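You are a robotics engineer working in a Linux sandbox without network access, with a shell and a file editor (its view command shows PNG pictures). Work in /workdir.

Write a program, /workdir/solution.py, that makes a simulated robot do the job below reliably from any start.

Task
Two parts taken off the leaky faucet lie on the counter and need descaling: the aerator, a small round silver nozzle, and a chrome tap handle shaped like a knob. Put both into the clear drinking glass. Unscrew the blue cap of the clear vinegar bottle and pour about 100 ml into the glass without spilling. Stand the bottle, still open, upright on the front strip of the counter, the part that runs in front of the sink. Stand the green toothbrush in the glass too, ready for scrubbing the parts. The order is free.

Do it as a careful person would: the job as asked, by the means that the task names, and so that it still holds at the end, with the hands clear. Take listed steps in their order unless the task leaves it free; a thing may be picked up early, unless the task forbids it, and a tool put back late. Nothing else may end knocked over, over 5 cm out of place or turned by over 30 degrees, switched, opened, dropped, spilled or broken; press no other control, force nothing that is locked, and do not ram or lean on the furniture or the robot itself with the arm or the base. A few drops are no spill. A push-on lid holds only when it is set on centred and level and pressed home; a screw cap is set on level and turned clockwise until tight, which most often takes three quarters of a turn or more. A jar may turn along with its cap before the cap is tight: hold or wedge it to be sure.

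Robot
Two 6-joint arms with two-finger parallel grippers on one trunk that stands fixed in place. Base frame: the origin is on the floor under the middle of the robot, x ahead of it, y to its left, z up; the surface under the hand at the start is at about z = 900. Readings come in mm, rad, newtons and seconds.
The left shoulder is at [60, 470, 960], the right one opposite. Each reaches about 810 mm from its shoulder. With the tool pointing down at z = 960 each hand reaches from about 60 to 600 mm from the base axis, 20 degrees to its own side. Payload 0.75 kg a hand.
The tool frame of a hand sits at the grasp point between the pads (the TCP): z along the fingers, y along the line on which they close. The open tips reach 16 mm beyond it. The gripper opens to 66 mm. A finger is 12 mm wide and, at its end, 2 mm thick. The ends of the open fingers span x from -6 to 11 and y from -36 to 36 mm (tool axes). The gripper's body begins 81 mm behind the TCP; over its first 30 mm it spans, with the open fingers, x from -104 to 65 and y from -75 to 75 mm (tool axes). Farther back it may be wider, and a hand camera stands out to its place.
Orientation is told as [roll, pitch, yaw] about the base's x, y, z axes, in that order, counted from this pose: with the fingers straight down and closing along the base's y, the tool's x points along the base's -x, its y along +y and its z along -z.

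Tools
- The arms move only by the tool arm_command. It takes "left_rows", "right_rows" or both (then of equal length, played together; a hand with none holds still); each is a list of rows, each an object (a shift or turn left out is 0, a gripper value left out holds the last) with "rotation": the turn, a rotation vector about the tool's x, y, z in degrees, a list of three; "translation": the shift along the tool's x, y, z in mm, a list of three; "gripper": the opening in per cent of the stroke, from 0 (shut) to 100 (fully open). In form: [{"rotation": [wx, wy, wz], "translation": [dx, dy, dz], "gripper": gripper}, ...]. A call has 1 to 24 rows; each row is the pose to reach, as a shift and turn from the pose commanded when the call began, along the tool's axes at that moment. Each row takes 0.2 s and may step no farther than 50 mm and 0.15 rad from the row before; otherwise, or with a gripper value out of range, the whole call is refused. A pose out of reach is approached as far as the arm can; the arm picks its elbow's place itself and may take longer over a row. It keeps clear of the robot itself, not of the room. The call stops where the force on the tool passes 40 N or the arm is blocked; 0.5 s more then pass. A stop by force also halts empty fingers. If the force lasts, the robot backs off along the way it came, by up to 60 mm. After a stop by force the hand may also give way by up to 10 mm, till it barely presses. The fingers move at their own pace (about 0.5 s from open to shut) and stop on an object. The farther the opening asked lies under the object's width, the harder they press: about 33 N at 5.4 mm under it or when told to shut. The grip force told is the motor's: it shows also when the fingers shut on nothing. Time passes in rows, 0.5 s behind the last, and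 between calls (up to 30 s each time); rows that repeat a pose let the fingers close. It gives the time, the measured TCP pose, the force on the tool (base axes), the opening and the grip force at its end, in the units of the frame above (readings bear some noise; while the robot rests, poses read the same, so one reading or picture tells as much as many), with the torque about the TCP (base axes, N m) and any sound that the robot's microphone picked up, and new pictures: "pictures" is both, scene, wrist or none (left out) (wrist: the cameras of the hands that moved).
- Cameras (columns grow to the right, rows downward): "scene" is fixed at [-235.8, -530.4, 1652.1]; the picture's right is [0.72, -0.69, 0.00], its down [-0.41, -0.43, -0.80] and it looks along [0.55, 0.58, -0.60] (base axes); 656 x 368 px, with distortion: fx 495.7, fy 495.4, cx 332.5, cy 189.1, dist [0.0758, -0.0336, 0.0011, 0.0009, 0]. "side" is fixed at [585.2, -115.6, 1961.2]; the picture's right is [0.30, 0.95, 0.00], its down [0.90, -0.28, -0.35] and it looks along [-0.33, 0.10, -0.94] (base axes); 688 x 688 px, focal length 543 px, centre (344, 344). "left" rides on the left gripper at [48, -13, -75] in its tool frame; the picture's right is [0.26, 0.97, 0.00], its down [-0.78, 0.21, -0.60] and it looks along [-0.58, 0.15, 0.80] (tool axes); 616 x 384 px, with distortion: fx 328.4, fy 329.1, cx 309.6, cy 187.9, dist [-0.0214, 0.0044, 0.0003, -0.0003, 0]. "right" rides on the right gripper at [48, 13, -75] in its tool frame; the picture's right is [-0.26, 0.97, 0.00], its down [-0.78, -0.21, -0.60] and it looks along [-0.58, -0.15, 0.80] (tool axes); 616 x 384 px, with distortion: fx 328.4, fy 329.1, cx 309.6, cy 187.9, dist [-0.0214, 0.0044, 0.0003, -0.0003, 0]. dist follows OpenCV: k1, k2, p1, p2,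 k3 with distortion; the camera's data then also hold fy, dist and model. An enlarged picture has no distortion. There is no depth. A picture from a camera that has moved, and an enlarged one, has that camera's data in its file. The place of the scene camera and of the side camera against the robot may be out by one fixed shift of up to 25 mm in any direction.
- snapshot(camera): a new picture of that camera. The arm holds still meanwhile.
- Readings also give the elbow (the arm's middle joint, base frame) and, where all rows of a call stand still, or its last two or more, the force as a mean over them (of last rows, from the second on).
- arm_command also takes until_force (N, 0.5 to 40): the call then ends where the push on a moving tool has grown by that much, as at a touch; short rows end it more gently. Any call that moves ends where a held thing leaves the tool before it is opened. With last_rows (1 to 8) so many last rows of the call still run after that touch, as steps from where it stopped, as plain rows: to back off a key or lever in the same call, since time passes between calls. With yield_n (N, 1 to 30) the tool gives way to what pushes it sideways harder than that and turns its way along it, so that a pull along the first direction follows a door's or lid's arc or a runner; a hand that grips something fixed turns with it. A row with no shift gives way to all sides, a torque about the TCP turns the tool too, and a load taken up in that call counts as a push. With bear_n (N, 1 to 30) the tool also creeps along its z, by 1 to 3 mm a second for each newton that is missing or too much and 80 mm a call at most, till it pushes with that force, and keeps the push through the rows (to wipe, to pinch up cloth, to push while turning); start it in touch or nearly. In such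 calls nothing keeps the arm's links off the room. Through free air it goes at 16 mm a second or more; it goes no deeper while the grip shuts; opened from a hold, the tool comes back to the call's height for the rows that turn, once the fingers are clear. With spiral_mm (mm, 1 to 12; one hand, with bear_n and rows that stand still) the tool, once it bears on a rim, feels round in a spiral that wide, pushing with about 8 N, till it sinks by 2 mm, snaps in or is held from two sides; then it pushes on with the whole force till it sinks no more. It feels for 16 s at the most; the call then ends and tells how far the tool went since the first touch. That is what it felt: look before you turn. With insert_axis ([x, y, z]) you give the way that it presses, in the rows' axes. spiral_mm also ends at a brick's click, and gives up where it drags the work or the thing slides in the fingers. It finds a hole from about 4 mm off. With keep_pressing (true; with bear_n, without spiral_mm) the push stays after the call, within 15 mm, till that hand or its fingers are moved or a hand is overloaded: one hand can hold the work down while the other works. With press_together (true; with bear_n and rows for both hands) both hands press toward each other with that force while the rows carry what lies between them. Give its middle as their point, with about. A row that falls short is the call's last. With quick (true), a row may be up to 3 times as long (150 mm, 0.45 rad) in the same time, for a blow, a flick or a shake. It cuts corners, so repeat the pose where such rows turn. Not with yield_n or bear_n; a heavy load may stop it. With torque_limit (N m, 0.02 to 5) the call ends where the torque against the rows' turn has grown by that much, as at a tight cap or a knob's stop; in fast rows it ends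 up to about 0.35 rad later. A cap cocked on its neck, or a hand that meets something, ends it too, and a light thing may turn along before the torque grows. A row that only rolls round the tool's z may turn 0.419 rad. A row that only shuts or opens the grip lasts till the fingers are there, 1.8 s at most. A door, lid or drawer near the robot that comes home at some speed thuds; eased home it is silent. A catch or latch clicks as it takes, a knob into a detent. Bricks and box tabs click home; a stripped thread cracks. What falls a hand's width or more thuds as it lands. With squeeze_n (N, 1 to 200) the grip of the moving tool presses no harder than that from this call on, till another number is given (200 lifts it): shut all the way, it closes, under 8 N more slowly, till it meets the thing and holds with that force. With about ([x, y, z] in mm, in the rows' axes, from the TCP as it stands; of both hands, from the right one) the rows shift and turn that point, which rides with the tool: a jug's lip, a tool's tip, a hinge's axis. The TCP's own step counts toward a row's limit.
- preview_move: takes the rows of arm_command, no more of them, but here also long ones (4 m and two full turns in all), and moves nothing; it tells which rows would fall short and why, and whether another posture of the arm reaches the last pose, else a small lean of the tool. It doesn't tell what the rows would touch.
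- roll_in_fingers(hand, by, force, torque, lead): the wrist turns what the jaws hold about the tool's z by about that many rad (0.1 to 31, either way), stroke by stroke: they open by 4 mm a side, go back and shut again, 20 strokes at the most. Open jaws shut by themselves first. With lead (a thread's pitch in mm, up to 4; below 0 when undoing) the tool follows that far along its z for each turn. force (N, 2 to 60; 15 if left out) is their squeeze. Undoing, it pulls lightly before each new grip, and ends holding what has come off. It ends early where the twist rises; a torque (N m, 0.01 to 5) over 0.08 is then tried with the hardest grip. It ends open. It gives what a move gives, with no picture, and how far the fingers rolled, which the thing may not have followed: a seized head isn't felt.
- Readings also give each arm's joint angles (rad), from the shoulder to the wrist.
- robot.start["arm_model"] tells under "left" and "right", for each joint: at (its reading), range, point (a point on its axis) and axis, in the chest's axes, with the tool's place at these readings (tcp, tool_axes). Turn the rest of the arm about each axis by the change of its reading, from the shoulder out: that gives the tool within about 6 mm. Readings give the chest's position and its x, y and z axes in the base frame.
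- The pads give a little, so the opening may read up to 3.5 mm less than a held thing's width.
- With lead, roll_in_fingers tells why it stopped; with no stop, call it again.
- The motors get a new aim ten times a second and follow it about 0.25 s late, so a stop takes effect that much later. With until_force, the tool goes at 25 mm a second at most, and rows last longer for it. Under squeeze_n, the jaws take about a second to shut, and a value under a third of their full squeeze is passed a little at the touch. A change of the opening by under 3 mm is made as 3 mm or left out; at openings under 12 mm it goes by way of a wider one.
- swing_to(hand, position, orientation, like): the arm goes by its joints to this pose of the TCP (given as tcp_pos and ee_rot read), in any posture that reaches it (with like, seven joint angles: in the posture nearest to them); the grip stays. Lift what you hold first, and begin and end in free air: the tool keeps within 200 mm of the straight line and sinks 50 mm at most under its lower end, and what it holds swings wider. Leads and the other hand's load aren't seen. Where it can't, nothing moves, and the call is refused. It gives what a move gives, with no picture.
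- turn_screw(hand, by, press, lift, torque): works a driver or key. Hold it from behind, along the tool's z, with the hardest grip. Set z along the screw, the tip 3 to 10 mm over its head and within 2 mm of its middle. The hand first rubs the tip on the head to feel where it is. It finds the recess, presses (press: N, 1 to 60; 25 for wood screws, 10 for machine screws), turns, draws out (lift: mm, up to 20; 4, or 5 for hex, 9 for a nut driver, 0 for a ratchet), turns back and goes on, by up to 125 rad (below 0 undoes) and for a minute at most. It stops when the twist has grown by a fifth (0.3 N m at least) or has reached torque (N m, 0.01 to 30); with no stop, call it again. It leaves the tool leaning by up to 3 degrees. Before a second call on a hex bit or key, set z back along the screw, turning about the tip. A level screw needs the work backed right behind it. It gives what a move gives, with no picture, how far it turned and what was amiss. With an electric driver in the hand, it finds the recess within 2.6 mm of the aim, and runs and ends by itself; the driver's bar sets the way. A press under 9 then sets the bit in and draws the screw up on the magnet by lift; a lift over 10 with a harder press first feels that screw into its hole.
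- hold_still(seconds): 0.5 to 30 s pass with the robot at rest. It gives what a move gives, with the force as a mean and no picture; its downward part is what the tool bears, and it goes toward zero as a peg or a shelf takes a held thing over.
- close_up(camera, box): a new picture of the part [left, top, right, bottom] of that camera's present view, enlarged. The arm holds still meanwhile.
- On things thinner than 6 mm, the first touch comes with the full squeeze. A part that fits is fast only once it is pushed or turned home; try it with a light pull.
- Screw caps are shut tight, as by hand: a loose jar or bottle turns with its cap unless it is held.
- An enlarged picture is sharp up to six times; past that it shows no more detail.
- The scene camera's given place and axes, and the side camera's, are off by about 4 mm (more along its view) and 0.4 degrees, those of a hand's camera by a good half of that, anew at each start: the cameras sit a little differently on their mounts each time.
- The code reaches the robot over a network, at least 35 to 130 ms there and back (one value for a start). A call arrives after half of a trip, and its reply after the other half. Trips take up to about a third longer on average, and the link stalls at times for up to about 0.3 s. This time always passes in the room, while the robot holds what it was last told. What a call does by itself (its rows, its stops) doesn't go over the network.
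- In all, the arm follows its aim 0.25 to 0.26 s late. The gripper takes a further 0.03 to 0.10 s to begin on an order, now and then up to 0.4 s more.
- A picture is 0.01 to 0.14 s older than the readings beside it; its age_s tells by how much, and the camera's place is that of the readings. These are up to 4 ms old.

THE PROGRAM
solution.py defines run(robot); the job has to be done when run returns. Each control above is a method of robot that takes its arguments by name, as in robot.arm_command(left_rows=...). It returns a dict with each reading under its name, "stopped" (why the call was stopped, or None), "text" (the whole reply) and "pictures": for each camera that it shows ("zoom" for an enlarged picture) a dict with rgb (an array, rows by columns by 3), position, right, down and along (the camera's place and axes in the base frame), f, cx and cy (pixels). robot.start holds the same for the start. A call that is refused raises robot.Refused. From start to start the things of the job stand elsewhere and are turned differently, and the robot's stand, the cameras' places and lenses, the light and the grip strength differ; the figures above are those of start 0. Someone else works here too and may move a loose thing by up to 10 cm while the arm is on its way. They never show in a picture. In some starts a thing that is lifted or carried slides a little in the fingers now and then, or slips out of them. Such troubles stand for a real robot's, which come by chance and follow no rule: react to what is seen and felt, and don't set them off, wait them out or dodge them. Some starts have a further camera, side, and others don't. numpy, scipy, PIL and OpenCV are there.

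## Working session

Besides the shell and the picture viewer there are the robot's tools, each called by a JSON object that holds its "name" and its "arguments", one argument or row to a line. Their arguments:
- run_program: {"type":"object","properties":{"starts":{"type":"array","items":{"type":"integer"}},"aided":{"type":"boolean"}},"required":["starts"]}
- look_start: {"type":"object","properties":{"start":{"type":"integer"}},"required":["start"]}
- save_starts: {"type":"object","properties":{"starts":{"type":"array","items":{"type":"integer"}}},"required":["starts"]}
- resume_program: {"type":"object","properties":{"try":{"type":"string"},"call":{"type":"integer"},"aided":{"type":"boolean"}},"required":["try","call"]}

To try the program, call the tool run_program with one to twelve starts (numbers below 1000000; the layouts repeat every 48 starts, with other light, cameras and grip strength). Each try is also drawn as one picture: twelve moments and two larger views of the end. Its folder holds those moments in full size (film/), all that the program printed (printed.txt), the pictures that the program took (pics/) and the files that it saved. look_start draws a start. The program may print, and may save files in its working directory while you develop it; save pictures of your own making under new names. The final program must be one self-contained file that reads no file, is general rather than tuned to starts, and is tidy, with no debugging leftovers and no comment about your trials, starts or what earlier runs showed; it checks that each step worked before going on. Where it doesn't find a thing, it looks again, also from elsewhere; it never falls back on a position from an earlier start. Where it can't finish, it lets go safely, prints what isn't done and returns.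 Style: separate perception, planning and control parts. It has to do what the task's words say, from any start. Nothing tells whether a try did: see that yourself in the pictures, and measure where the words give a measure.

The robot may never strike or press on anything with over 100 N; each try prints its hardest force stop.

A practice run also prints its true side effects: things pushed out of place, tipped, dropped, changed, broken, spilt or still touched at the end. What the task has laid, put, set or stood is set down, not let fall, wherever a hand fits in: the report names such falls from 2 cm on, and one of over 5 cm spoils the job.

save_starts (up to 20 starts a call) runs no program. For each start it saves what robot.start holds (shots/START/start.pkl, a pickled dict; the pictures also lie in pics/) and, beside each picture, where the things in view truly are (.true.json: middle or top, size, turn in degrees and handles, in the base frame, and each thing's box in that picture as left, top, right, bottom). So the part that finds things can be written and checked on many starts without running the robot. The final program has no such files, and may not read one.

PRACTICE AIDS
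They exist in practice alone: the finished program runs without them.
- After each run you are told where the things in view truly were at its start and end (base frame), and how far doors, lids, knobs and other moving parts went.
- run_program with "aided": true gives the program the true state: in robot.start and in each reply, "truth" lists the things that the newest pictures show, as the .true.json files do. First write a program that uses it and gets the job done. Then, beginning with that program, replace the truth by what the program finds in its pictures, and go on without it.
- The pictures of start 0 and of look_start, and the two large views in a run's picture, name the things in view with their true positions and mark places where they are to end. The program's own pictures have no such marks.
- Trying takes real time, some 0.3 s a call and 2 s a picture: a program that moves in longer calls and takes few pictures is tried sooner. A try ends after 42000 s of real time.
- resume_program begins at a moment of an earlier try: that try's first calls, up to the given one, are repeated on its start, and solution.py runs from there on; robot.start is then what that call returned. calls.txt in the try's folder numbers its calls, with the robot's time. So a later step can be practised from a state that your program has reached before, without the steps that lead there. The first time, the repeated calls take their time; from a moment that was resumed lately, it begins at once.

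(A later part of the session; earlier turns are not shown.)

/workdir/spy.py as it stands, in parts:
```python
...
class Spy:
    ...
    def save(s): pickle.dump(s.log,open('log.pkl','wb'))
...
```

```bash
cd /workdir && cat src/c_find.py
```

```text
class Sheet:
    """A level grid of points, onto which pictures are laid to see things at their true size."""

    def __init__(self, low, high, z, step):
        self.low, self.step = np.array([*low[:2], z], float), step
        x, y = np.meshgrid(np.arange(low[0], high[0], step), np.arange(low[1], high[1], step), indexing="ij")
        self.points = np.dstack([x, y, np.full_like(x, z)])

    @classmethod
    def around(cls, middle, half, z, step):
        return cls(middle[:2] - half, middle[:2] + half + step / 2, z, step)

    def point(self, index):
        return self.low + self.step * np.array([*index, 0])

    def mean(self, image, inner, outer):
        """The image's mean over a ring around each point."""
        span = np.arange(-int(outer / self.step) - 1, int(outer / self.step) + 2) * self.step
        radius = np.hypot(*np.meshgrid(span, span))
        ring = np.clip(np.minimum(outer - radius, radius - inner if inner else outer) / self.step + 0.5, 0, 1)
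        return cv2.filter2D(image, -1, ring / ring.sum(), borderType=cv2.BORDER_CONSTANT)

    def peaks(self, score, least, spacing=25, most=4):
        """(point, score) of the highest local maxima."""
        top = np.argwhere((score > least) & (score == ndimage.maximum_filter(score, 2 * int(spacing / self.step) + 1)))
        found = []
        for i, j in sorted(top, key=lambda index: -score[tuple(index)])[:most]:
            patch = np.pad(score, 1, mode="edge")[i:i + 3, j:j + 3]
            offset = [(v[2] - v[0]) / max(4 * v[1] - 2 * v[0] - 2 * v[2], 1e-9) for v in (patch[:, 1], patch[1])]
            found.append((self.point(np.add([i, j], offset)), float(score[i, j])))
        return found


Sighting = namedtuple("Sighting", "view pixel score")
ZONE = np.array([(200.0, -560.0), (770.0, 640.0)])      # the part of the counter that the arms can work on
THINGS = ("bottle", "glass", "toothbrush", "aerator", "knob")
LEVEL = {"bottle": COUNTER + CAP_MIDDLE, "open bottle": COUNTER + COLLAR, "glass": RIM, "toothbrush": COUNTER + 7,
         "aerator": COUNTER + 5, "knob": COUNTER + 46}
RINGS = {"glass": (RIM, 32.5, 36.5), "knob": (COUNTER + 47, 8, 17), "aerator": (COUNTER + 10, 9, 13.5)}     # level and radii


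def inside(point, zone):
    return ((point[..., :2] > zone[0]) & (point[..., :2] < zone[1])).all(-1)


def patches(view, mask, z):
    """Each whole, unhidden patch of the mask: its middle pixel, its area and its outline laid on level z."""
    count, labels, stats, middles = cv2.connectedComponentsWithStats(ndimage.binary_fill_holes(mask).astype(np.uint8))
    blocked = set(labels[cv2.erode(view.clear, disc(1)) < 0.5])
    for label in range(1, count):
        if stats[label, 4] < 20 or view.rays(middles[label])[2] > -0.3:
            continue
        pixels = np.argwhere(labels == label)[:, ::-1].astype(float)
        if (pixels < 1).any() or (pixels > view.lens.size - 2).any():
            continue
        points = view.on_level(pixels, z)
        drop = (view.eye[2] - z) / view.lens.focal[0]
        areas = drop ** 2 / abs(view.rays(pixels)[:, 2]) ** 3
        yield points, areas, label in blocked


def spread(points, areas):
    """Middle, length, width and long axis of the rectangle that has the points' second moments."""
    middle = np.average(points, 0, areas)
    variances, axes = np.linalg.eigh(np.cov(points[:, :2].T, aweights=areas))
    width, length = np.sqrt(12 * np.maximum(variances, 0))
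    return middle, length, width, np.array([*axes[:, 1], 0])


def find_blue(level, radius, height, view, zone):
    """The places where a blue cylinder of that size stands out at that level."""
    for points, areas, blocked in patches(view, view.tint(2) > 0.2, level):
        middle, _, width, _ = spread(points, areas)
        slant = norm((view.eye - middle)[:2]) / (view.eye - middle)[2]
        share = areas.sum() / (np.pi * radius ** 2 + 2 * radius * height * slant)
        if inside(middle, zone) and 0.75 < share < 1.25 and 23 < width < 34 and slant < 2 and not blocked:
            yield middle, 1.0


def green_grips(view, zone, whole=True):
    """Middle and direction of each patch that looks like the toothbrush's green grip."""
    for points, areas, blocked in patches(view, view.tint(1) > 0.13, LEVEL["toothbrush"]):
        middle, length, width, axis = spread(points, areas)
        if inside(middle, zone) and 57 < length < 80 and 8 < width < 26 and not (whole and blocked):
            yield middle, axis


def find_grips(view, zone):
    return [(middle, 1.0) for middle, _ in green_grips(view, zone)]


def find_rims(view, zone):
    sheet = Sheet(zone[0] - 40, zone[1] + 40, RIM, 1.25)
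    clear = view.sample(view.clear, sheet.points)
    grey = view.sample(view.grey, sheet.points)
    closed = cv2.morphologyEx(grey, cv2.MORPH_CLOSE, disc(3))
    line = np.clip((closed - grey) / (closed + 0.05), 0, 0.3) * clear
    score = np.max([sheet.mean(line, radius - 1.2, radius + 1.2) for radius in (33.6, 34.6, 35.6)], 0)
    return sheet.peaks((score - sheet.mean(line, 38, 44)) / 0.2, 0.35)


FINDERS = {"bottle": partial(find_blue, LEVEL["bottle"], 16, 20.5),
           "open bottle": partial(find_blue, LEVEL["open bottle"], 15, 4),
           "glass": find_rims, "toothbrush": find_grips}


def fuse(views, sheet, outlines):
    """How odd each point of the sheet looks on average, and the weight of the views that show it."""
    total, weights = np.zeros((2, *sheet.points.shape[:2]), np.float32)
    for view in views:
        steep = unit(view.eye - sheet.points)[..., 2].astype(np.float32)
        weight = view.sample(view.past(outlines), sheet.points) * np.clip(steep, 0, 1) ** 2
        total += weight * view.sample(np.clip(view.odd - 0.06, 0, 0.3) / 0.3, sheet.points)
        weights += weight
    return total / (weights + 0.1), weights


def find_parts(views, kind, zone, outlines, step=1.5):
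    """(point, score) of the places that look like the aerator or the knob's top."""
    inner, gap, outer = {"aerator": (12.5, 16, 26), "knob": (15, 23, 36)}[kind]
    sheet = Sheet(zone[0] - outer, zone[1] + outer, LEVEL[kind], step)
    odd, weights = fuse(views, sheet, outlines)
    shown = np.minimum(weights / 0.3, 1)
    around = sheet.mean(odd * shown, gap, outer) / np.maximum(sheet.mean(shown, gap, outer), 0.3)
    score = blur(sheet.mean(odd, 0, inner) - 1.3 * around, 1.5 / step)
    return [(point, value) for point, value in sheet.peaks(score, 0.1, most=8) if inside(point, zone)]


def find_lying(views, zone, outlines, step=1.5):
    """Middle, azimuth and score of what looks most like the knob on its side, whose back mirrors the room."""
    sheet = Sheet(zone[0] - 40, zone[1] + 40, COUNTER + 30, step)
    odd, weights = fuse(views, sheet, outlines)
    odd, shown, span = odd ** 3, np.minimum(weights / 0.3, 1), np.arange(-32, 33) * step
    found = [(None, 0.0, 0.0)]
    for angle in deg(np.arange(0, 180, 6)):
        offsets = np.add.outer(span, 1j * span) * np.exp(-1j * angle)
        beyond = np.maximum(abs(offsets.real) - 23, abs(offsets.imag) - 10)
        bar, frame = (mask / mask.sum() for mask in (beyond < 0, (beyond >= 5) & (beyond < 15)))
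        around = cv2.filter2D(odd * shown, -1, frame) / np.maximum(cv2.filter2D(shown, -1, frame), 0.3)
        score = blur(cv2.filter2D(odd, -1, bar) - 1.3 * around, 1.0)
        found += [(point, angle, value) for point, value in sheet.peaks(score, 0.1) if inside(point, zone)]
    return max(found, key=lambda peak: peak[2])


def fin_direction(views, top, outlines):
    """The azimuth in which the knob's pointer stands out from its top."""
    angles, radii = np.meshgrid(np.arange(72) * deg(5), np.arange(19.0, 28), indexing="ij")
    points = top + heading(angles) * radii[..., None]
    total, weights = np.zeros((2, 72))
    for view in views:
        tone = view.sample(blur(view.tone, max(0.5, view.scale(top))), points)
        ridge = abs(2 * tone - np.roll(tone, 4, 0) - np.roll(tone, -4, 0)).max(2)
        shown = ndimage.minimum_filter1d(view.sample(view.past(outlines), points).min(1), 11, mode="wrap")
        weight = shown * unit(view.eye - top)[2] ** 4
        total += weight * np.minimum(ridge, 0.6).mean(1)
        weights += weight
    return deg(5) * ndimage.gaussian_filter1d(total / (weights + 0.3), 1.5, mode="wrap").argmax()


def brush_direction(seen, grip, outlines):
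    """The azimuth from the toothbrush's green grip to its head."""
    axes = [axis for s in seen for _, axis in green_grips(s.view, grip[:2] + [[-8], [8]])]
    angle = np.angle(np.exp(2j * azimuth(np.array(axes))).sum()) / 2
    reach, across = np.meshgrid(np.arange(66.0, 130, 2), np.arange(-24.0, 25, 2), indexing="ij")
    strength = []
    for toward in (angle, angle + np.pi):
        points = grip + heading(toward) * reach[..., None] + heading(toward + np.pi / 2) * across[..., None]
        odd = sum(s.view.sample(np.minimum(s.view.odd, 0.3) * s.view.past(outlines), points) for s in seen)
        strength.append(odd[abs(across) < 9].mean() - odd[abs(across) > 15].mean())
    return angle + np.pi * (strength[1] > strength[0])


def find_edge(views):
    """The x of the counter's front edge."""
    sheet = Sheet((150, -450), (560, 450), COUNTER, 3.0)
    bright = sum(view.sample((view.grey > 0.6) * view.clear, sheet.points) for view in views)
    rise = np.diff(np.median(bright, 1))
    return sheet.points[ndimage.gaussian_filter1d(rise, 1).argmax(), 0, 0] - 1.5


def find_sink(views, edge):
    """The y of the middle of the sink's basin, which is darker than its rim."""
    sheet = Sheet((edge + 345, -700), (edge + 460, 700), COUNTER, 4.0)
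    greys = np.ma.array([view.sample(view.grey, sheet.points) for view in views],
                        mask=[view.sample(view.clear, sheet.points) < 0.99 for view in views])
    across = np.ma.median(greys, (0, 1)).filled(1)
    apart = abs(np.arange(-75, 76) * sheet.step)
    score = np.correlate(np.minimum(across, 1), (apart > 260) * 1.0 - (apart > 210) * (apart < 252), "valid")
    return sheet.points[0, 75 + score.argmax(), 1]


def find_clutter(views, edge, outlines):
    """Points (n x 3) of whatever else stands on the counter: no view sees plain counter through them."""
    found, solid = [], True
    masks = [(view, view.past(outlines), cv2.erode((view.odd < 0.13).astype(np.float32), disc(1))) for view in views]
    for z in COUNTER + np.arange(5, 90, 10):
        sheet = Sheet((edge + 10, ZONE[0, 1]), ZONE[1] + 60, z, 8.0)
        shown = sum(view.sample(clear, sheet.points) for view, clear, _ in masks)
        free = sum(view.sample(clear * plain, sheet.points) for view, clear, plain in masks)
        solid = (shown > 2.5) & (free < np.maximum(0.9, 0.1 * shown)) & solid
        found.append(sheet.points[solid & (ndimage.uniform_filter(solid * 9.0, 3) > 3.5)])
        solid = ndimage.binary_dilation(solid)
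    return np.vstack(found)


def find_ring(view, kind, pose, reach):
    """The middle of the concentric edges on the thing's top, within reach of its pose; None if there are none."""
    z, inner, outer = RINGS[kind]
    guess = place(pose) + UP * (z - COUNTER)
    sheet = Sheet.around(guess, reach + outer + 2, guess[2], outer / 40)
    grey = view.sample(blur(view.grey, max(0.5, 0.6 * view.scale(guess) * sheet.step)), sheet.points)
    along, across = np.gradient(blur(grey, 0.7))
    slope = (along + 1j * across) * cv2.erode(view.sample(np.ones_like(view.grey), sheet.points), disc(3))
    edges = slope ** 2 / (abs(slope) ** 2 + 0.02 ** 2)
    offsets = np.add.outer(np.arange(-40, 41), 1j * np.arange(-40, 41)) * sheet.step
    ring = np.exp(2j * np.angle(offsets)) * (abs(offsets) >= inner) * (abs(offsets) <= outer)
    ring /= abs(ring).sum()
    score = blur(sum(cv2.filter2D(part(edges).copy(), -1, part(ring).copy()) for part in (np.real, np.imag)), 2)
    return next((point for point, _ in sheet.peaks(score * (norm(sheet.points - guess) < reach), 0.2)), None)


def fit_blue(view, points):
    """The shift that lays the outline of a convex blue body (given as points) on the picture's, and the share that fits."""
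    blue = blur(np.clip(view.tint(2), 0, 0.35), 1.0)
    middle = points.mean(0)
    pixel, expected = view.scale(middle), view.project(middle)
    half = int(26 * pixel)
    hull = cv2.convexHull(view.project(points).astype(np.float32))[:, 0]
    body = cv2.fillConvexPoly(np.zeros((2 * half + 1,) * 2, np.float32), np.int32(hull - expected + half + 0.5), 1)
    match = cv2.filter2D(blue, -1, blur(body, 0.5 * pixel) - blur(body, 2 * pixel), borderType=cv2.BORDER_CONSTANT)
    pixels = np.dstack(np.meshgrid(*map(np.arange, view.lens.size))).reshape(-1, 2).astype(float)
    ray = unit(view.rays(pixels[np.argmax(match.ravel() * (norm(pixels - expected) < 38 * pixel))]))
    axes = np.linalg.svd(ray[None])[2]      # along the ray, and across it
    start = view.eye + ray * norm(middle - view.eye) - middle
    offset = np.zeros(3)
    for reach in (4.0, 2.0, 1.2):
        hull = cv2.convexHull(view.project(points + start + offset @ axes).astype(np.float32))[:, 0]
        hull = np.vstack([hull, hull[:1]])
        run = np.r_[0, np.cumsum(norm(np.diff(hull, axis=0)))]
        line = np.stack([np.interp(np.arange(90) * run[-1] / 90, run, column) for column in hull.T], -1)
        normals = unit(np.roll(line, -1, 0) - np.roll(line, 1, 0))[:, ::-1] * [1, -1]
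        normals *= np.sign(((line - line.mean(0)) * normals).sum())
        probes = line[:, None] + normals[:, None] * np.linspace(-1, 1, 41)[:, None] * max(reach * pixel, 4)
        profiles = cv2.remap(blue, probes.astype(np.float32), None, cv2.INTER_LINEAR, borderMode=cv2.BORDER_REPLICATE)
        steepest = ndimage.gaussian_filter1d(profiles, 1.5, axis=1, order=1).argmin(1)
        good = (np.ptp(profiles, axis=1) > 0.12) & (steepest % 40 > 0)
        extents = (probes[np.arange(90), steepest] * normals).sum(1)[good]

        def misses(x):
            return np.r_[((view.project(points + start + x @ axes) @ normals[good].T).max(0) - extents) / pixel, x / 30]

        fit = least_squares(misses, offset, bounds=([-25, -8, -8], [25, 8, 8]),
                            loss="cauchy", f_scale=reach / 4, max_nfev=12)
        offset = fit.x
    return start + offset @ axes, (abs(fit.fun[:-3]) < 0.6).sum() / 90


def fit_brush(view, tool, held):
    """The toothbrush's pose in the tool's frame, as it has slid and swivelled between the pads, and how well that fits."""
    brush = tool @ held
    across = unit(np.cross(brush[:3, 0], place(brush) - view.eye)) @ brush[:3, :3]
    along, aside = grid(np.arange(-46.0, 47, 4), [-10, -3, 0, 3, 10])
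    within, middle = abs(along) < 36, abs(aside) < 5
    parts = ((1, within & middle), (-0.5, within & ~middle), (-0.5, ~within & middle))
    weights = sum(share * part / part.sum() for share, part in parts)
    points = np.c_[along, 0 * along, 0 * along + TAIL[0, 2]] + aside[:, None] * across
    green = blur(np.clip(view.tint(1) / 0.2, 0, 1), 1.2 * view.scale(place(brush)))
    slide, swivel, offset = grid(np.arange(-30, 31, 1.5), deg(np.arange(-60, 61, 1.0)), np.arange(-9, 10, 1.5))
    helds = shift(PAD) @ spin(1, swivel) @ shift(-PAD) @ held @ shift(np.outer(slide, [1, 0, 0]) + np.outer(offset, across))
    scores = np.concatenate([view.sample(green, carry(batch, points)) @ weights
                             for batch in np.array_split(tool @ helds, 16)])
    index = np.argmax(scores - abs(slide) / 600 - abs(swivel) / 6 - abs(offset) / 200)
    return helds[index], scores[index]


def area_in(view, mask, glass, height):
    """The area (square mm) of the mask that is seen in the glass, up to that height."""
    points = carry(glass, SHAPES["glass"][SHAPES["glass"][:, 2] <= height])
    region = cv2.fillConvexPoly(np.zeros(mask.shape, np.uint8), cv2.convexHull(view.project(points).astype(np.int32)), 1)
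    return (mask * region).sum() / view.scale(points.mean(0)) ** 2


def changes(view, before):
    """Where the picture differs from an earlier one of the same view."""
    change = blur(np.log((view.grey + 0.05) / (before.grey + 0.05)), 1.5)
    return abs(change - np.median(change)) > 0.15


def liquid_in(view, glass):
    """The ml in the glass, and how distinct the edge of the surface is: it is darker and bluer than the counter."""
    levels = np.arange(GLASS_FLOOR - 2, RIM - 25, 0.5)
    radii = np.interp(levels - COUNTER, *GLASS.T) - GLASS_WALL
    tone = np.log(blur(view.tone, max(0.5, 0.4 * view.scale(place(glass)))) + 0.05)
    tinge = tone[..., 2] - tone[..., 0] - 0.3 * tone.mean(2)
    steps = []
    for side in (1, -1):
        around = side * heading(azimuth(place(glass) - view.eye) + deg(np.arange(-56, 57, 4)))
        wall = view.sample(tinge, place(glass) + UP * (levels - COUNTER)[:, None, None] + around * radii[:, None, None])
        steps.append(np.median(-side * ndimage.gaussian_filter1d(wall, 3.5, axis=0, order=1, mode="nearest"), 1) * 9)
    both = np.sqrt(np.prod(ndimage.gaussian_filter1d(np.maximum(steps, 0), 3, axis=1), 0))
    volumes = np.cumsum(np.pi * radii ** 2 * 0.5 * (levels > GLASS_FLOOR)) / 1000
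    return volumes[both.argmax()], both.max()


def sightings(views, kind, zone=ZONE):
    return [Sighting(view, view.project(point), score) for view in views for point, score in FINDERS[kind](view, zone)]


def agree(seen, z, tolerance):
    """The place on level z that most views agree on, with their sightings."""
    if not seen:
        return None, []
    points = np.array([s.view.on_level(s.pixel, z) for s in seen])
    best = (0, None, [])
    for middle in points:
        for _ in range(2):
            apart = norm(points - middle)
            nearest = {id(seen[i].view): i for i in np.argsort(-apart) if apart[i] < tolerance}
            members = list(nearest.values())
            middle = np.median(points[members], 0)
        support = sum(seen[i].score for i in members)
        if support > best[0]:
            best = (support, middle, [seen[i] for i in members])
    return best[1:]


def fingertips(views):
    """Pixels of the open fingers' outer corners, from pictures with differing backgrounds."""
    bright = blur(np.percentile([view.grey for view in views], 85, axis=0).astype(np.float32), 0.5)
    lens, found = views[0].lens, []
    guesses = lens.pixels(carry(inv(lens.mount), TIPS))
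    for guess, other in zip(guesses, guesses[::-1]):
        x, y = np.meshgrid(*(np.arange(-22, 22, 0.2) + guess[:, None]))
        patch = cv2.remap(bright, x.astype(np.float32), y.astype(np.float32), cv2.INTER_LINEAR)
        finger = patch < np.percentile(patch, [10, 90]).mean()
        labels = ndimage.label(finger)[0]
        finger = labels == np.bincount(labels[finger]).argmax()
        corner = np.c_[x[finger], y[finger]]
        toward = unit(other - guess)
        found.append(corner[np.argmax(corner @ (toward + np.array([toward[1], -toward[0]]) * np.sign(toward[0]) * 1.3))])
    return np.array(found)


TIPS = np.array([(8.25, 33.1, 16.0), (8.25, -33.1, 16.0)])
ERROR_SPREAD = np.r_[deg([0.35, 0.55, 0.35, 2.2, 1.6, 2.4, 0.4, 0.6, 0.6]), 4, 3, 3, deg([0.2, 0.2, 0.2]), 2, 2, 2]
ERROR_FREE = deg([(-15, 10, 85, 0, 85, 0), (15, 10, 85, 0, 85, 0), (0, 40, 55, 0, 85, 0), (0, 10, 55, 0, 115, 0)])


def calibrate(cameras, tips, marks):
    """Fit the arms' and cameras' errors so that all sightings of each mark (point, sightings, noise) meet.

    The errors are taken to be small where the hand points down in front of its shoulder (ERROR_FREE).
    """
    tables = []
    for camera in cameras:
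        own = [(index, s, noise) for index, (_, seen, noise) in enumerate(marks) for s in seen if s.view.camera is camera]
        tables.append([np.array(column) for column in zip(*[
            (index, s.view.q, s.view.lens.mount, s.view.lens.rays(s.pixel)[:2], noise) for index, s, noise in own])])
    start = np.array([point for point, _, _ in marks])
    count = len(ERROR_SPREAD) * len(cameras)

    def unpack(x):
        return x[:count].reshape(len(cameras), -1) * ERROR_SPREAD, start + np.pad(x[count:].reshape(-1, 2), ((0, 0), (0, 1)))

    def residuals(x, softness):
        errors, points = unpack(x)
        misses, priors = [], [x[:count]]
        for camera, error, table, tip in zip(cameras, errors, tables, tips):
            priors.append(place(camera.chain.tool(ERROR_FREE, error) - camera.chain.as_read(ERROR_FREE)).ravel() / 3.5)
            mount = shift(error[15:]) @ turn(error[12:15]) @ camera.lens.mount
            misses.append((camera.lens.pixels(carry(inv(mount), TIPS)) - tip) / 1.5)
            if table:
                index, q, mounts, flat, noise = table
                local = carry(inv(camera.pose(q, mounts, error)), points[index, None])[:, 0]
                misses.append((local[:, :2] / local[:, 2:] - flat) * camera.lens.focal / noise[:, None])
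        misses = np.vstack(misses)
        size = norm(misses)[:, None] / softness + 1e-9
        return np.r_[(misses * np.sqrt(np.log1p(size ** 2)) / size).ravel(), np.concatenate(priors)]

    known = [np.r_[camera.chain.error, camera.skew] / ERROR_SPREAD for camera in cameras]
    x = np.r_[np.ravel(known), np.zeros(2 * len(marks))]
    for softness in (20.0, 6.0, 2.0):
        x = least_squares(residuals, x, args=(softness,), max_nfev=12, ftol=1e-3).x
    errors, points = unpack(x)
    for camera, error in zip(cameras, errors):
        camera.chain.error, camera.skew = error[:12], error[12:]
    return points


BLUE_CAP = lathe(np.array([(200.5, 16.0), (220, 16.0), (CAP_TOP, 15.0)]), 48)
BLUE_LID = BLUE_CAP[BLUE_CAP[:, 2] >= 220]     # seen from above, the cap's side may be too dark to show its colour
BLUE_COLLAR = lathe(np.array([(COLLAR - 1, 14.8), (COLLAR, 15.3), (COLLAR + 1, 14.8)]), 48)
KNOB_BACK = np.stack(grid([-14.0], [-6, 0, 6], np.arange(6, 43, 3)), -1)     # its upper side, as it lies


def near(point, reach):
    return point[:2] + [[-reach], [reach]]


class Scene:
    """What is known of the counter and of the things that stand on it."""

    def __init__(self):
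        self.things = {}
        self.clutter = np.empty((0, 3))
        self.edge = self.sink = None
        self.capped = True

    def points(self, but=()):
        return [carry(pose, SHAPES[kind]) for kind, pose in self.things.items() if kind not in but]

    def outlines(self, but=()):
        return [(points[:, None] + 6 * heading(np.arange(4) * np.pi / 2)).reshape(-1, 3) for points in self.points(but)]

    def looks(self, kind):
        return "open bottle" if kind == "bottle" and not self.capped else kind

    def landmark(self, kind):
        """The point of the thing that a close look is aimed at."""
        pose = self.things[kind]
        return carry(pose, KNOB_BACK).mean(0) if lies(pose) else place(pose) * [1, 1, 0] + UP * LEVEL[self.looks(kind)]

    def learn(self, cameras, views):
        """Calibrate the arms on a survey's pictures, and map the counter."""
        tips = []
        for camera in cameras:
            own = [view for view in views if view.camera is camera]
            colours = np.concatenate([view.rgb[::4, ::4].reshape(-1, 3) for view in own])
            camera.white = np.median(colours[colours.sum(1) >= np.percentile(colours.sum(1), 75)], 0)
            tips.append(fingertips(own))
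        seen = {kind: sightings(views, kind) for kind in THINGS if kind in FINDERS}
        for tolerance in (45, 8):
            marks = [(*agree(seen[kind], LEVEL[kind], tolerance), 0.3) for kind in seen]
            marks = [mark for mark in marks if len(mark[1]) > 2]
            if len(marks) < 2:
                raise Setback("too few things are in view")
            calibrate(cameras, tips, marks)
        self.edge = find_edge(views)
        self.sink = find_sink(views, self.edge)
        for kind in THINGS:
            self.find(kind, views)
        clutter = find_clutter(views, self.edge, self.outlines())
        self.clutter = clutter[cKDTree(np.vstack(self.points())[:, :2]).query(clutter[:, :2])[0] > 25]

    def find(self, kind, views, zone=ZONE):
        """Look for the thing in these pictures; tells whether it was found."""
        others, toward = self.outlines(but=[kind]), 0.0
        if kind in FINDERS:
            looks = self.looks(kind)
            point, seen = agree(sightings(views, looks, zone), LEVEL[looks], 10)
            if len(seen) < 2:
                return False
            if kind == "toothbrush":
                toward = brush_direction(seen, point, others)
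        else:
            strip = np.clip(zone, (self.edge + 5, self.sink - 420), (self.edge + 320, self.sink + 420))
            point, score = max(find_parts(views, kind, strip, others), key=lambda peak: peak[1], default=(None, 0))
            if kind == "knob":
                middle, along, fallen = find_lying(views, strip, others)
                if fallen > max(score + 0.15, 0.4):
                    self.things[kind] = standing(middle, along) @ LYING
                    return True
            if score < 0.25:
                return False
            if kind == "knob":
                toward = fin_direction(views, point, others)
        self.things[kind] = standing(point, toward)
        return True

    def refine(self, kind, view):
        """Correct the thing's place by a close picture of it; tells whether it is still about there."""
        pose = self.things[kind]
        if kind == "bottle":
            moved, share = fit_blue(view, carry(pose, BLUE_CAP if self.capped else BLUE_COLLAR))
            found, pose = share > 0.4 and abs(moved[2]) < 15, standing(place(pose) + moved)
        elif kind == "toothbrush":
            grips = list(green_grips(view, near(place(pose), 25), whole=False))
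            found = bool(grips) and abs(grips[0][1] @ pose[:3, 0]) > 0.97
            if found:
                pose = standing(grips[0][0], azimuth(grips[0][1] * (grips[0][1] @ pose[:3, 0])))
        elif lies(pose):
            found = (view.sample(view.odd, carry(pose, KNOB_BACK)[None]) > 0.15).mean() > 0.7
        else:
            point = find_ring(view, kind, pose, 22)
            found = point is not None
            if found:
                pose = standing(point, azimuth(pose[:3, 0]))
        if found:
            self.things[kind] = pose
        return found
```

```bash
cd /workdir && cat > solution.py <<'E'
import numpy as np
def run(robot):
    s=robot.start
    print({k:s[k] for k in ('clock','left_tcp_pos','left_ee_rot','left_grip_width','left_gripper_force','left_wrist_force') if k in s})
    r=robot.snapshot(camera='side')
    for t in r.get('truth') or []:
        if 'vinegar' in str(t): print(str(t)[:330])
    robot.snapshot(camera='left'); robot.snapshot(camera='scene')
E
```

```text
(no output)
```

{"name": "resume_program", "arguments": {
  "try": "039_start402",
  "call": 69,
  "aided": true
}}

```text
start 402: the program ran to its end; ended at 100 s after 3 calls; force stops 0; side effects: vinegar is still touched; picture: runs/041_start402/film.png
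truly, at the start (base frame, mm): aerator middle [628.0, -374.0, 905.0], turned -122.0 degrees; glass middle [644.0, -103.0, 955.0], turned -109.0 degrees; cold tap handle middle [501.0, -132.0, 924.0], turned -15.0 degrees; vinegar bottle middle [540.0, 54.0, 1009.0], turned -141.0 degrees; counter front strip top [535.0, -150.0, 900.0], turned -90.0 degrees; toothbrush middle [490.0, 301.0, 908.0], turned 63.0 degrees
truly, at the end (base frame, mm): aerator middle [628.0, -374.0, 905.0], turned -122.0 degrees; glass middle [644.0, -103.0, 955.0], turned -109.0 degrees; cold tap handle middle [501.0, -132.0, 924.0], turned -15.0 degrees; vinegar bottle middle [540.0, 54.0, 1009.0], turned -140.0 degrees; counter front strip top [535.0, -150.0, 900.0], turned -90.0 degrees; toothbrush middle [490.0, 301.0, 908.0], turned 63.0 degrees; vinegar bottle cap middle [540.0, 54.0, 1114.0], turned -140.0 degrees; scrubbing brush middle [710.0, 386.0, 942.0], turned -87.0 degrees; sink stopper middle [875.0, 235.0, 913.0], turned -90.0 degrees; sponge middle [865.0, 340.0, 916.0]
{'clock': 99.4, 'left_tcp_pos': [550.7, 37.9, 1013.7], 'left_ee_rot': [0.34, -1.546, -1.077], 'left_grip_width': 53.0, 'left_gripper_force': 30.2, 'left_wrist_force': [-0.4, -1.1, 5.0]}
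{'name': 'vinegar bottle', 'centre': [540.0, 54.0, 1009.0], 'size': [66.0, 66.0, 218.0], 'yaw': -140.0, 'tilt': 0, 'foot_top_z': [900.0, 1118.0]}
{'name': 'vinegar bottle cap', 'centre': [540.0, 54.0, 1114.0], 'size': [32.0, 32.0, 16.0], 'yaw': -140.0, 'tilt': 0, 'foot_top_z': [1106.0, 1122.0]}
```

{"name": "resume_program", "arguments": {
  "try": "039_start402",
  "call": 72,
  "aided": true
}}

```text
start 402: the program ran to its end; ended at 104 s after 3 calls; force stops 0; side effects: vinegar is still touched; picture: runs/042_start402/film.png
truly, at the start (base frame, mm): aerator middle [628.0, -374.0, 905.0], turned -122.0 degrees; glass middle [644.0, -103.0, 955.0], turned -109.0 degrees; cold tap handle middle [501.0, -132.0, 924.0], turned -15.0 degrees; vinegar bottle middle [540.0, 54.0, 1009.0], turned -141.0 degrees; counter front strip top [535.0, -150.0, 900.0], turned -90.0 degrees; toothbrush middle [490.0, 301.0, 908.0], turned 63.0 degrees
truly, at the end (base frame, mm): aerator middle [628.0, -374.0, 905.0], turned -122.0 degrees; glass middle [644.0, -103.0, 955.0], turned -109.0 degrees; cold tap handle middle [501.0, -132.0, 924.0], turned -15.0 degrees; vinegar bottle middle [460.0, 1.0, 1040.0], turned -149.0 degrees; counter front strip top [535.0, -150.0, 900.0], turned -90.0 degrees; toothbrush middle [490.0, 301.0, 908.0], turned 63.0 degrees; vinegar bottle cap middle [461.0, 1.0, 1144.0], turned -149.0 degrees
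{'clock': 103.8, 'left_tcp_pos': [468.8, -15.0, 1044.0], 'left_ee_rot': [0.143, -1.534, -1.023], 'left_grip_width': 53.0, 'left_gripper_force': 30.8, 'left_wrist_force': [14.0, -16.9, -9.1]}
{'name': 'vinegar bottle', 'centre': [460.0, 1.0, 1040.0], 'size': [66.0, 66.0, 218.0], 'yaw': -149.0, 'tilt': 1, 'foot_top_z': [930.0, 1149.0]}
{'name': 'vinegar bottle cap', 'centre': [461.0, 1.0, 1144.0], 'size': [32.0, 32.0, 16.0], 'yaw': -149.0, 'tilt': 1, 'foot_top_z': [1136.0, 1152.0]}
```

{"name": "resume_program", "arguments": {
  "try": "039_start402",
  "call": 76,
  "aided": true
}}

```text
start 402: the program ran to its end; ended at 108 s after 3 calls; force stops 0; side effects: vinegar is still touched; picture: runs/043_start402/film.png
truly, at the start (base frame, mm): aerator middle [628.0, -374.0, 905.0], turned -122.0 degrees; glass middle [644.0, -103.0, 955.0], turned -109.0 degrees; cold tap handle middle [501.0, -132.0, 924.0], turned -15.0 degrees; vinegar bottle middle [540.0, 54.0, 1009.0], turned -141.0 degrees; counter front strip top [535.0, -150.0, 900.0], turned -90.0 degrees; toothbrush middle [490.0, 301.0, 908.0], turned 63.0 degrees
truly, at the end (base frame, mm): aerator middle [628.0, -374.0, 905.0], turned -122.0 degrees; glass middle [644.0, -103.0, 955.0], turned -109.0 degrees; cold tap handle middle [501.0, -132.0, 924.0], turned -15.0 degrees; vinegar bottle middle [459.0, 0.0, 1010.0], turned -149.0 degrees; counter front strip top [535.0, -150.0, 900.0], turned -90.0 degrees; toothbrush middle [490.0, 301.0, 908.0], turned 63.0 degrees; vinegar bottle cap middle [462.0, -3.0, 1114.0], turned -149.0 degrees
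{'clock': 107.8, 'left_tcp_pos': [467.8, -16.5, 1013.9], 'left_ee_rot': [0.131, -1.504, -1.019], 'left_grip_width': 53.0, 'left_gripper_force': 30.8, 'left_wrist_force': [-1.9, 3.7, 3.1]}
{'name': 'vinegar bottle', 'centre': [459.0, 0.0, 1010.0], 'size': [66.0, 66.0, 218.0], 'yaw': -149.0, 'tilt': 2, 'foot_top_z': [899.0, 1120.0]}
{'name': 'vinegar bottle cap', 'centre': [462.0, -3.0, 1114.0], 'size': [32.0, 32.0, 16.0], 'yaw': -149.0, 'tilt': 2, 'foot_top_z': [1106.0, 1123.0]}
```

```bash
cd /workdir && ls runs/042_start402/pics | tail; python - <<'E'
from PIL import Image
import glob
fs=[sorted(glob.glob('runs/%s_start402/pics/*left.png'%r))[-1] for r in ('041','043')]
out=Image.new('RGB',(1232,384))
for i,f in enumerate(fs): out.paste(Image.open(f),(616*i,0))
out.save('v/a.png'); print(fs)
E
grep -n "hold_still" runs/039_start503/calls.txt | awk -F' ' '{print $1,$2}' | tr '\n' ' ' | cut -c1-1200
```

```text
089_side.json
089_side.png
090_left.json
090_left.png
091_scene.json
091_scene.png
['runs/041_start402/pics/085_left.png', 'runs/043_start402/pics/095_left.png']
2:2 2.7 4:4 5.5 6:6 9.1 9:9 12.1 12:12 15.2 15:15 21.0 18:18 23.8 21:21 26.8 24:24 29.9 27:27 32.8 30:30 35.3 33:33 39.0 36:36 42.0 39:39 45.1 42:42 50.9 45:45 53.8 48:48 56.7 51:51 59.9 54:54 62.7 57:57 65.3 61:61 84.2 63:63 87.0 88:88 119.0 103:103 138.3 104:104 139.8 106:106 142.0 110:110 148.6 120:120 165.0 129:129 176.2 149:149 203.5 163:163 226.6 165:165 229.3 168:168 236.8 182:182 250.0 185:185 256.1 190:190 267.7 195:195 275.8 253:253 304.9 256:256 310.4 259:259 318.9 272:272 336.8 278:278 345.7 280:280 350.1 283:283 355.2 308:308 378.5 310:310 381.0 312:312 384.4 314:314 387.3 316:316 390.3 318:318 393.3 320:320 395.8 332:332 408.5 334:334 413.4 337:337 416.5 339:339 421.9 342:342 426.2 357:357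 441.4 358:358 443.0 360:360 445.2 362:362 449.5 364:364 455.0 367:367 458.0 370:370 461.1 373:373 466.9 376:376 469.8 379:379 472.7 382:382 475.9 385:385 478.8 388:388 481.2 391:391 486.8 394:394 489.8 397:397 492.9 400:400 498.7 403:403 501.6 406:406 504.5 409:409 507.7 412:412 510.6 415:415 513.0 419:419 522.6 435:435 538.7 437:437 541.3 439:439 544.6 441:441 547.6 443:443 550.5 445:445 553.5 447:447 556.0 456:456 565.8 458:458 571.1 461:461 575.6 464:464 580.3 466:466 585.0 487:4
```

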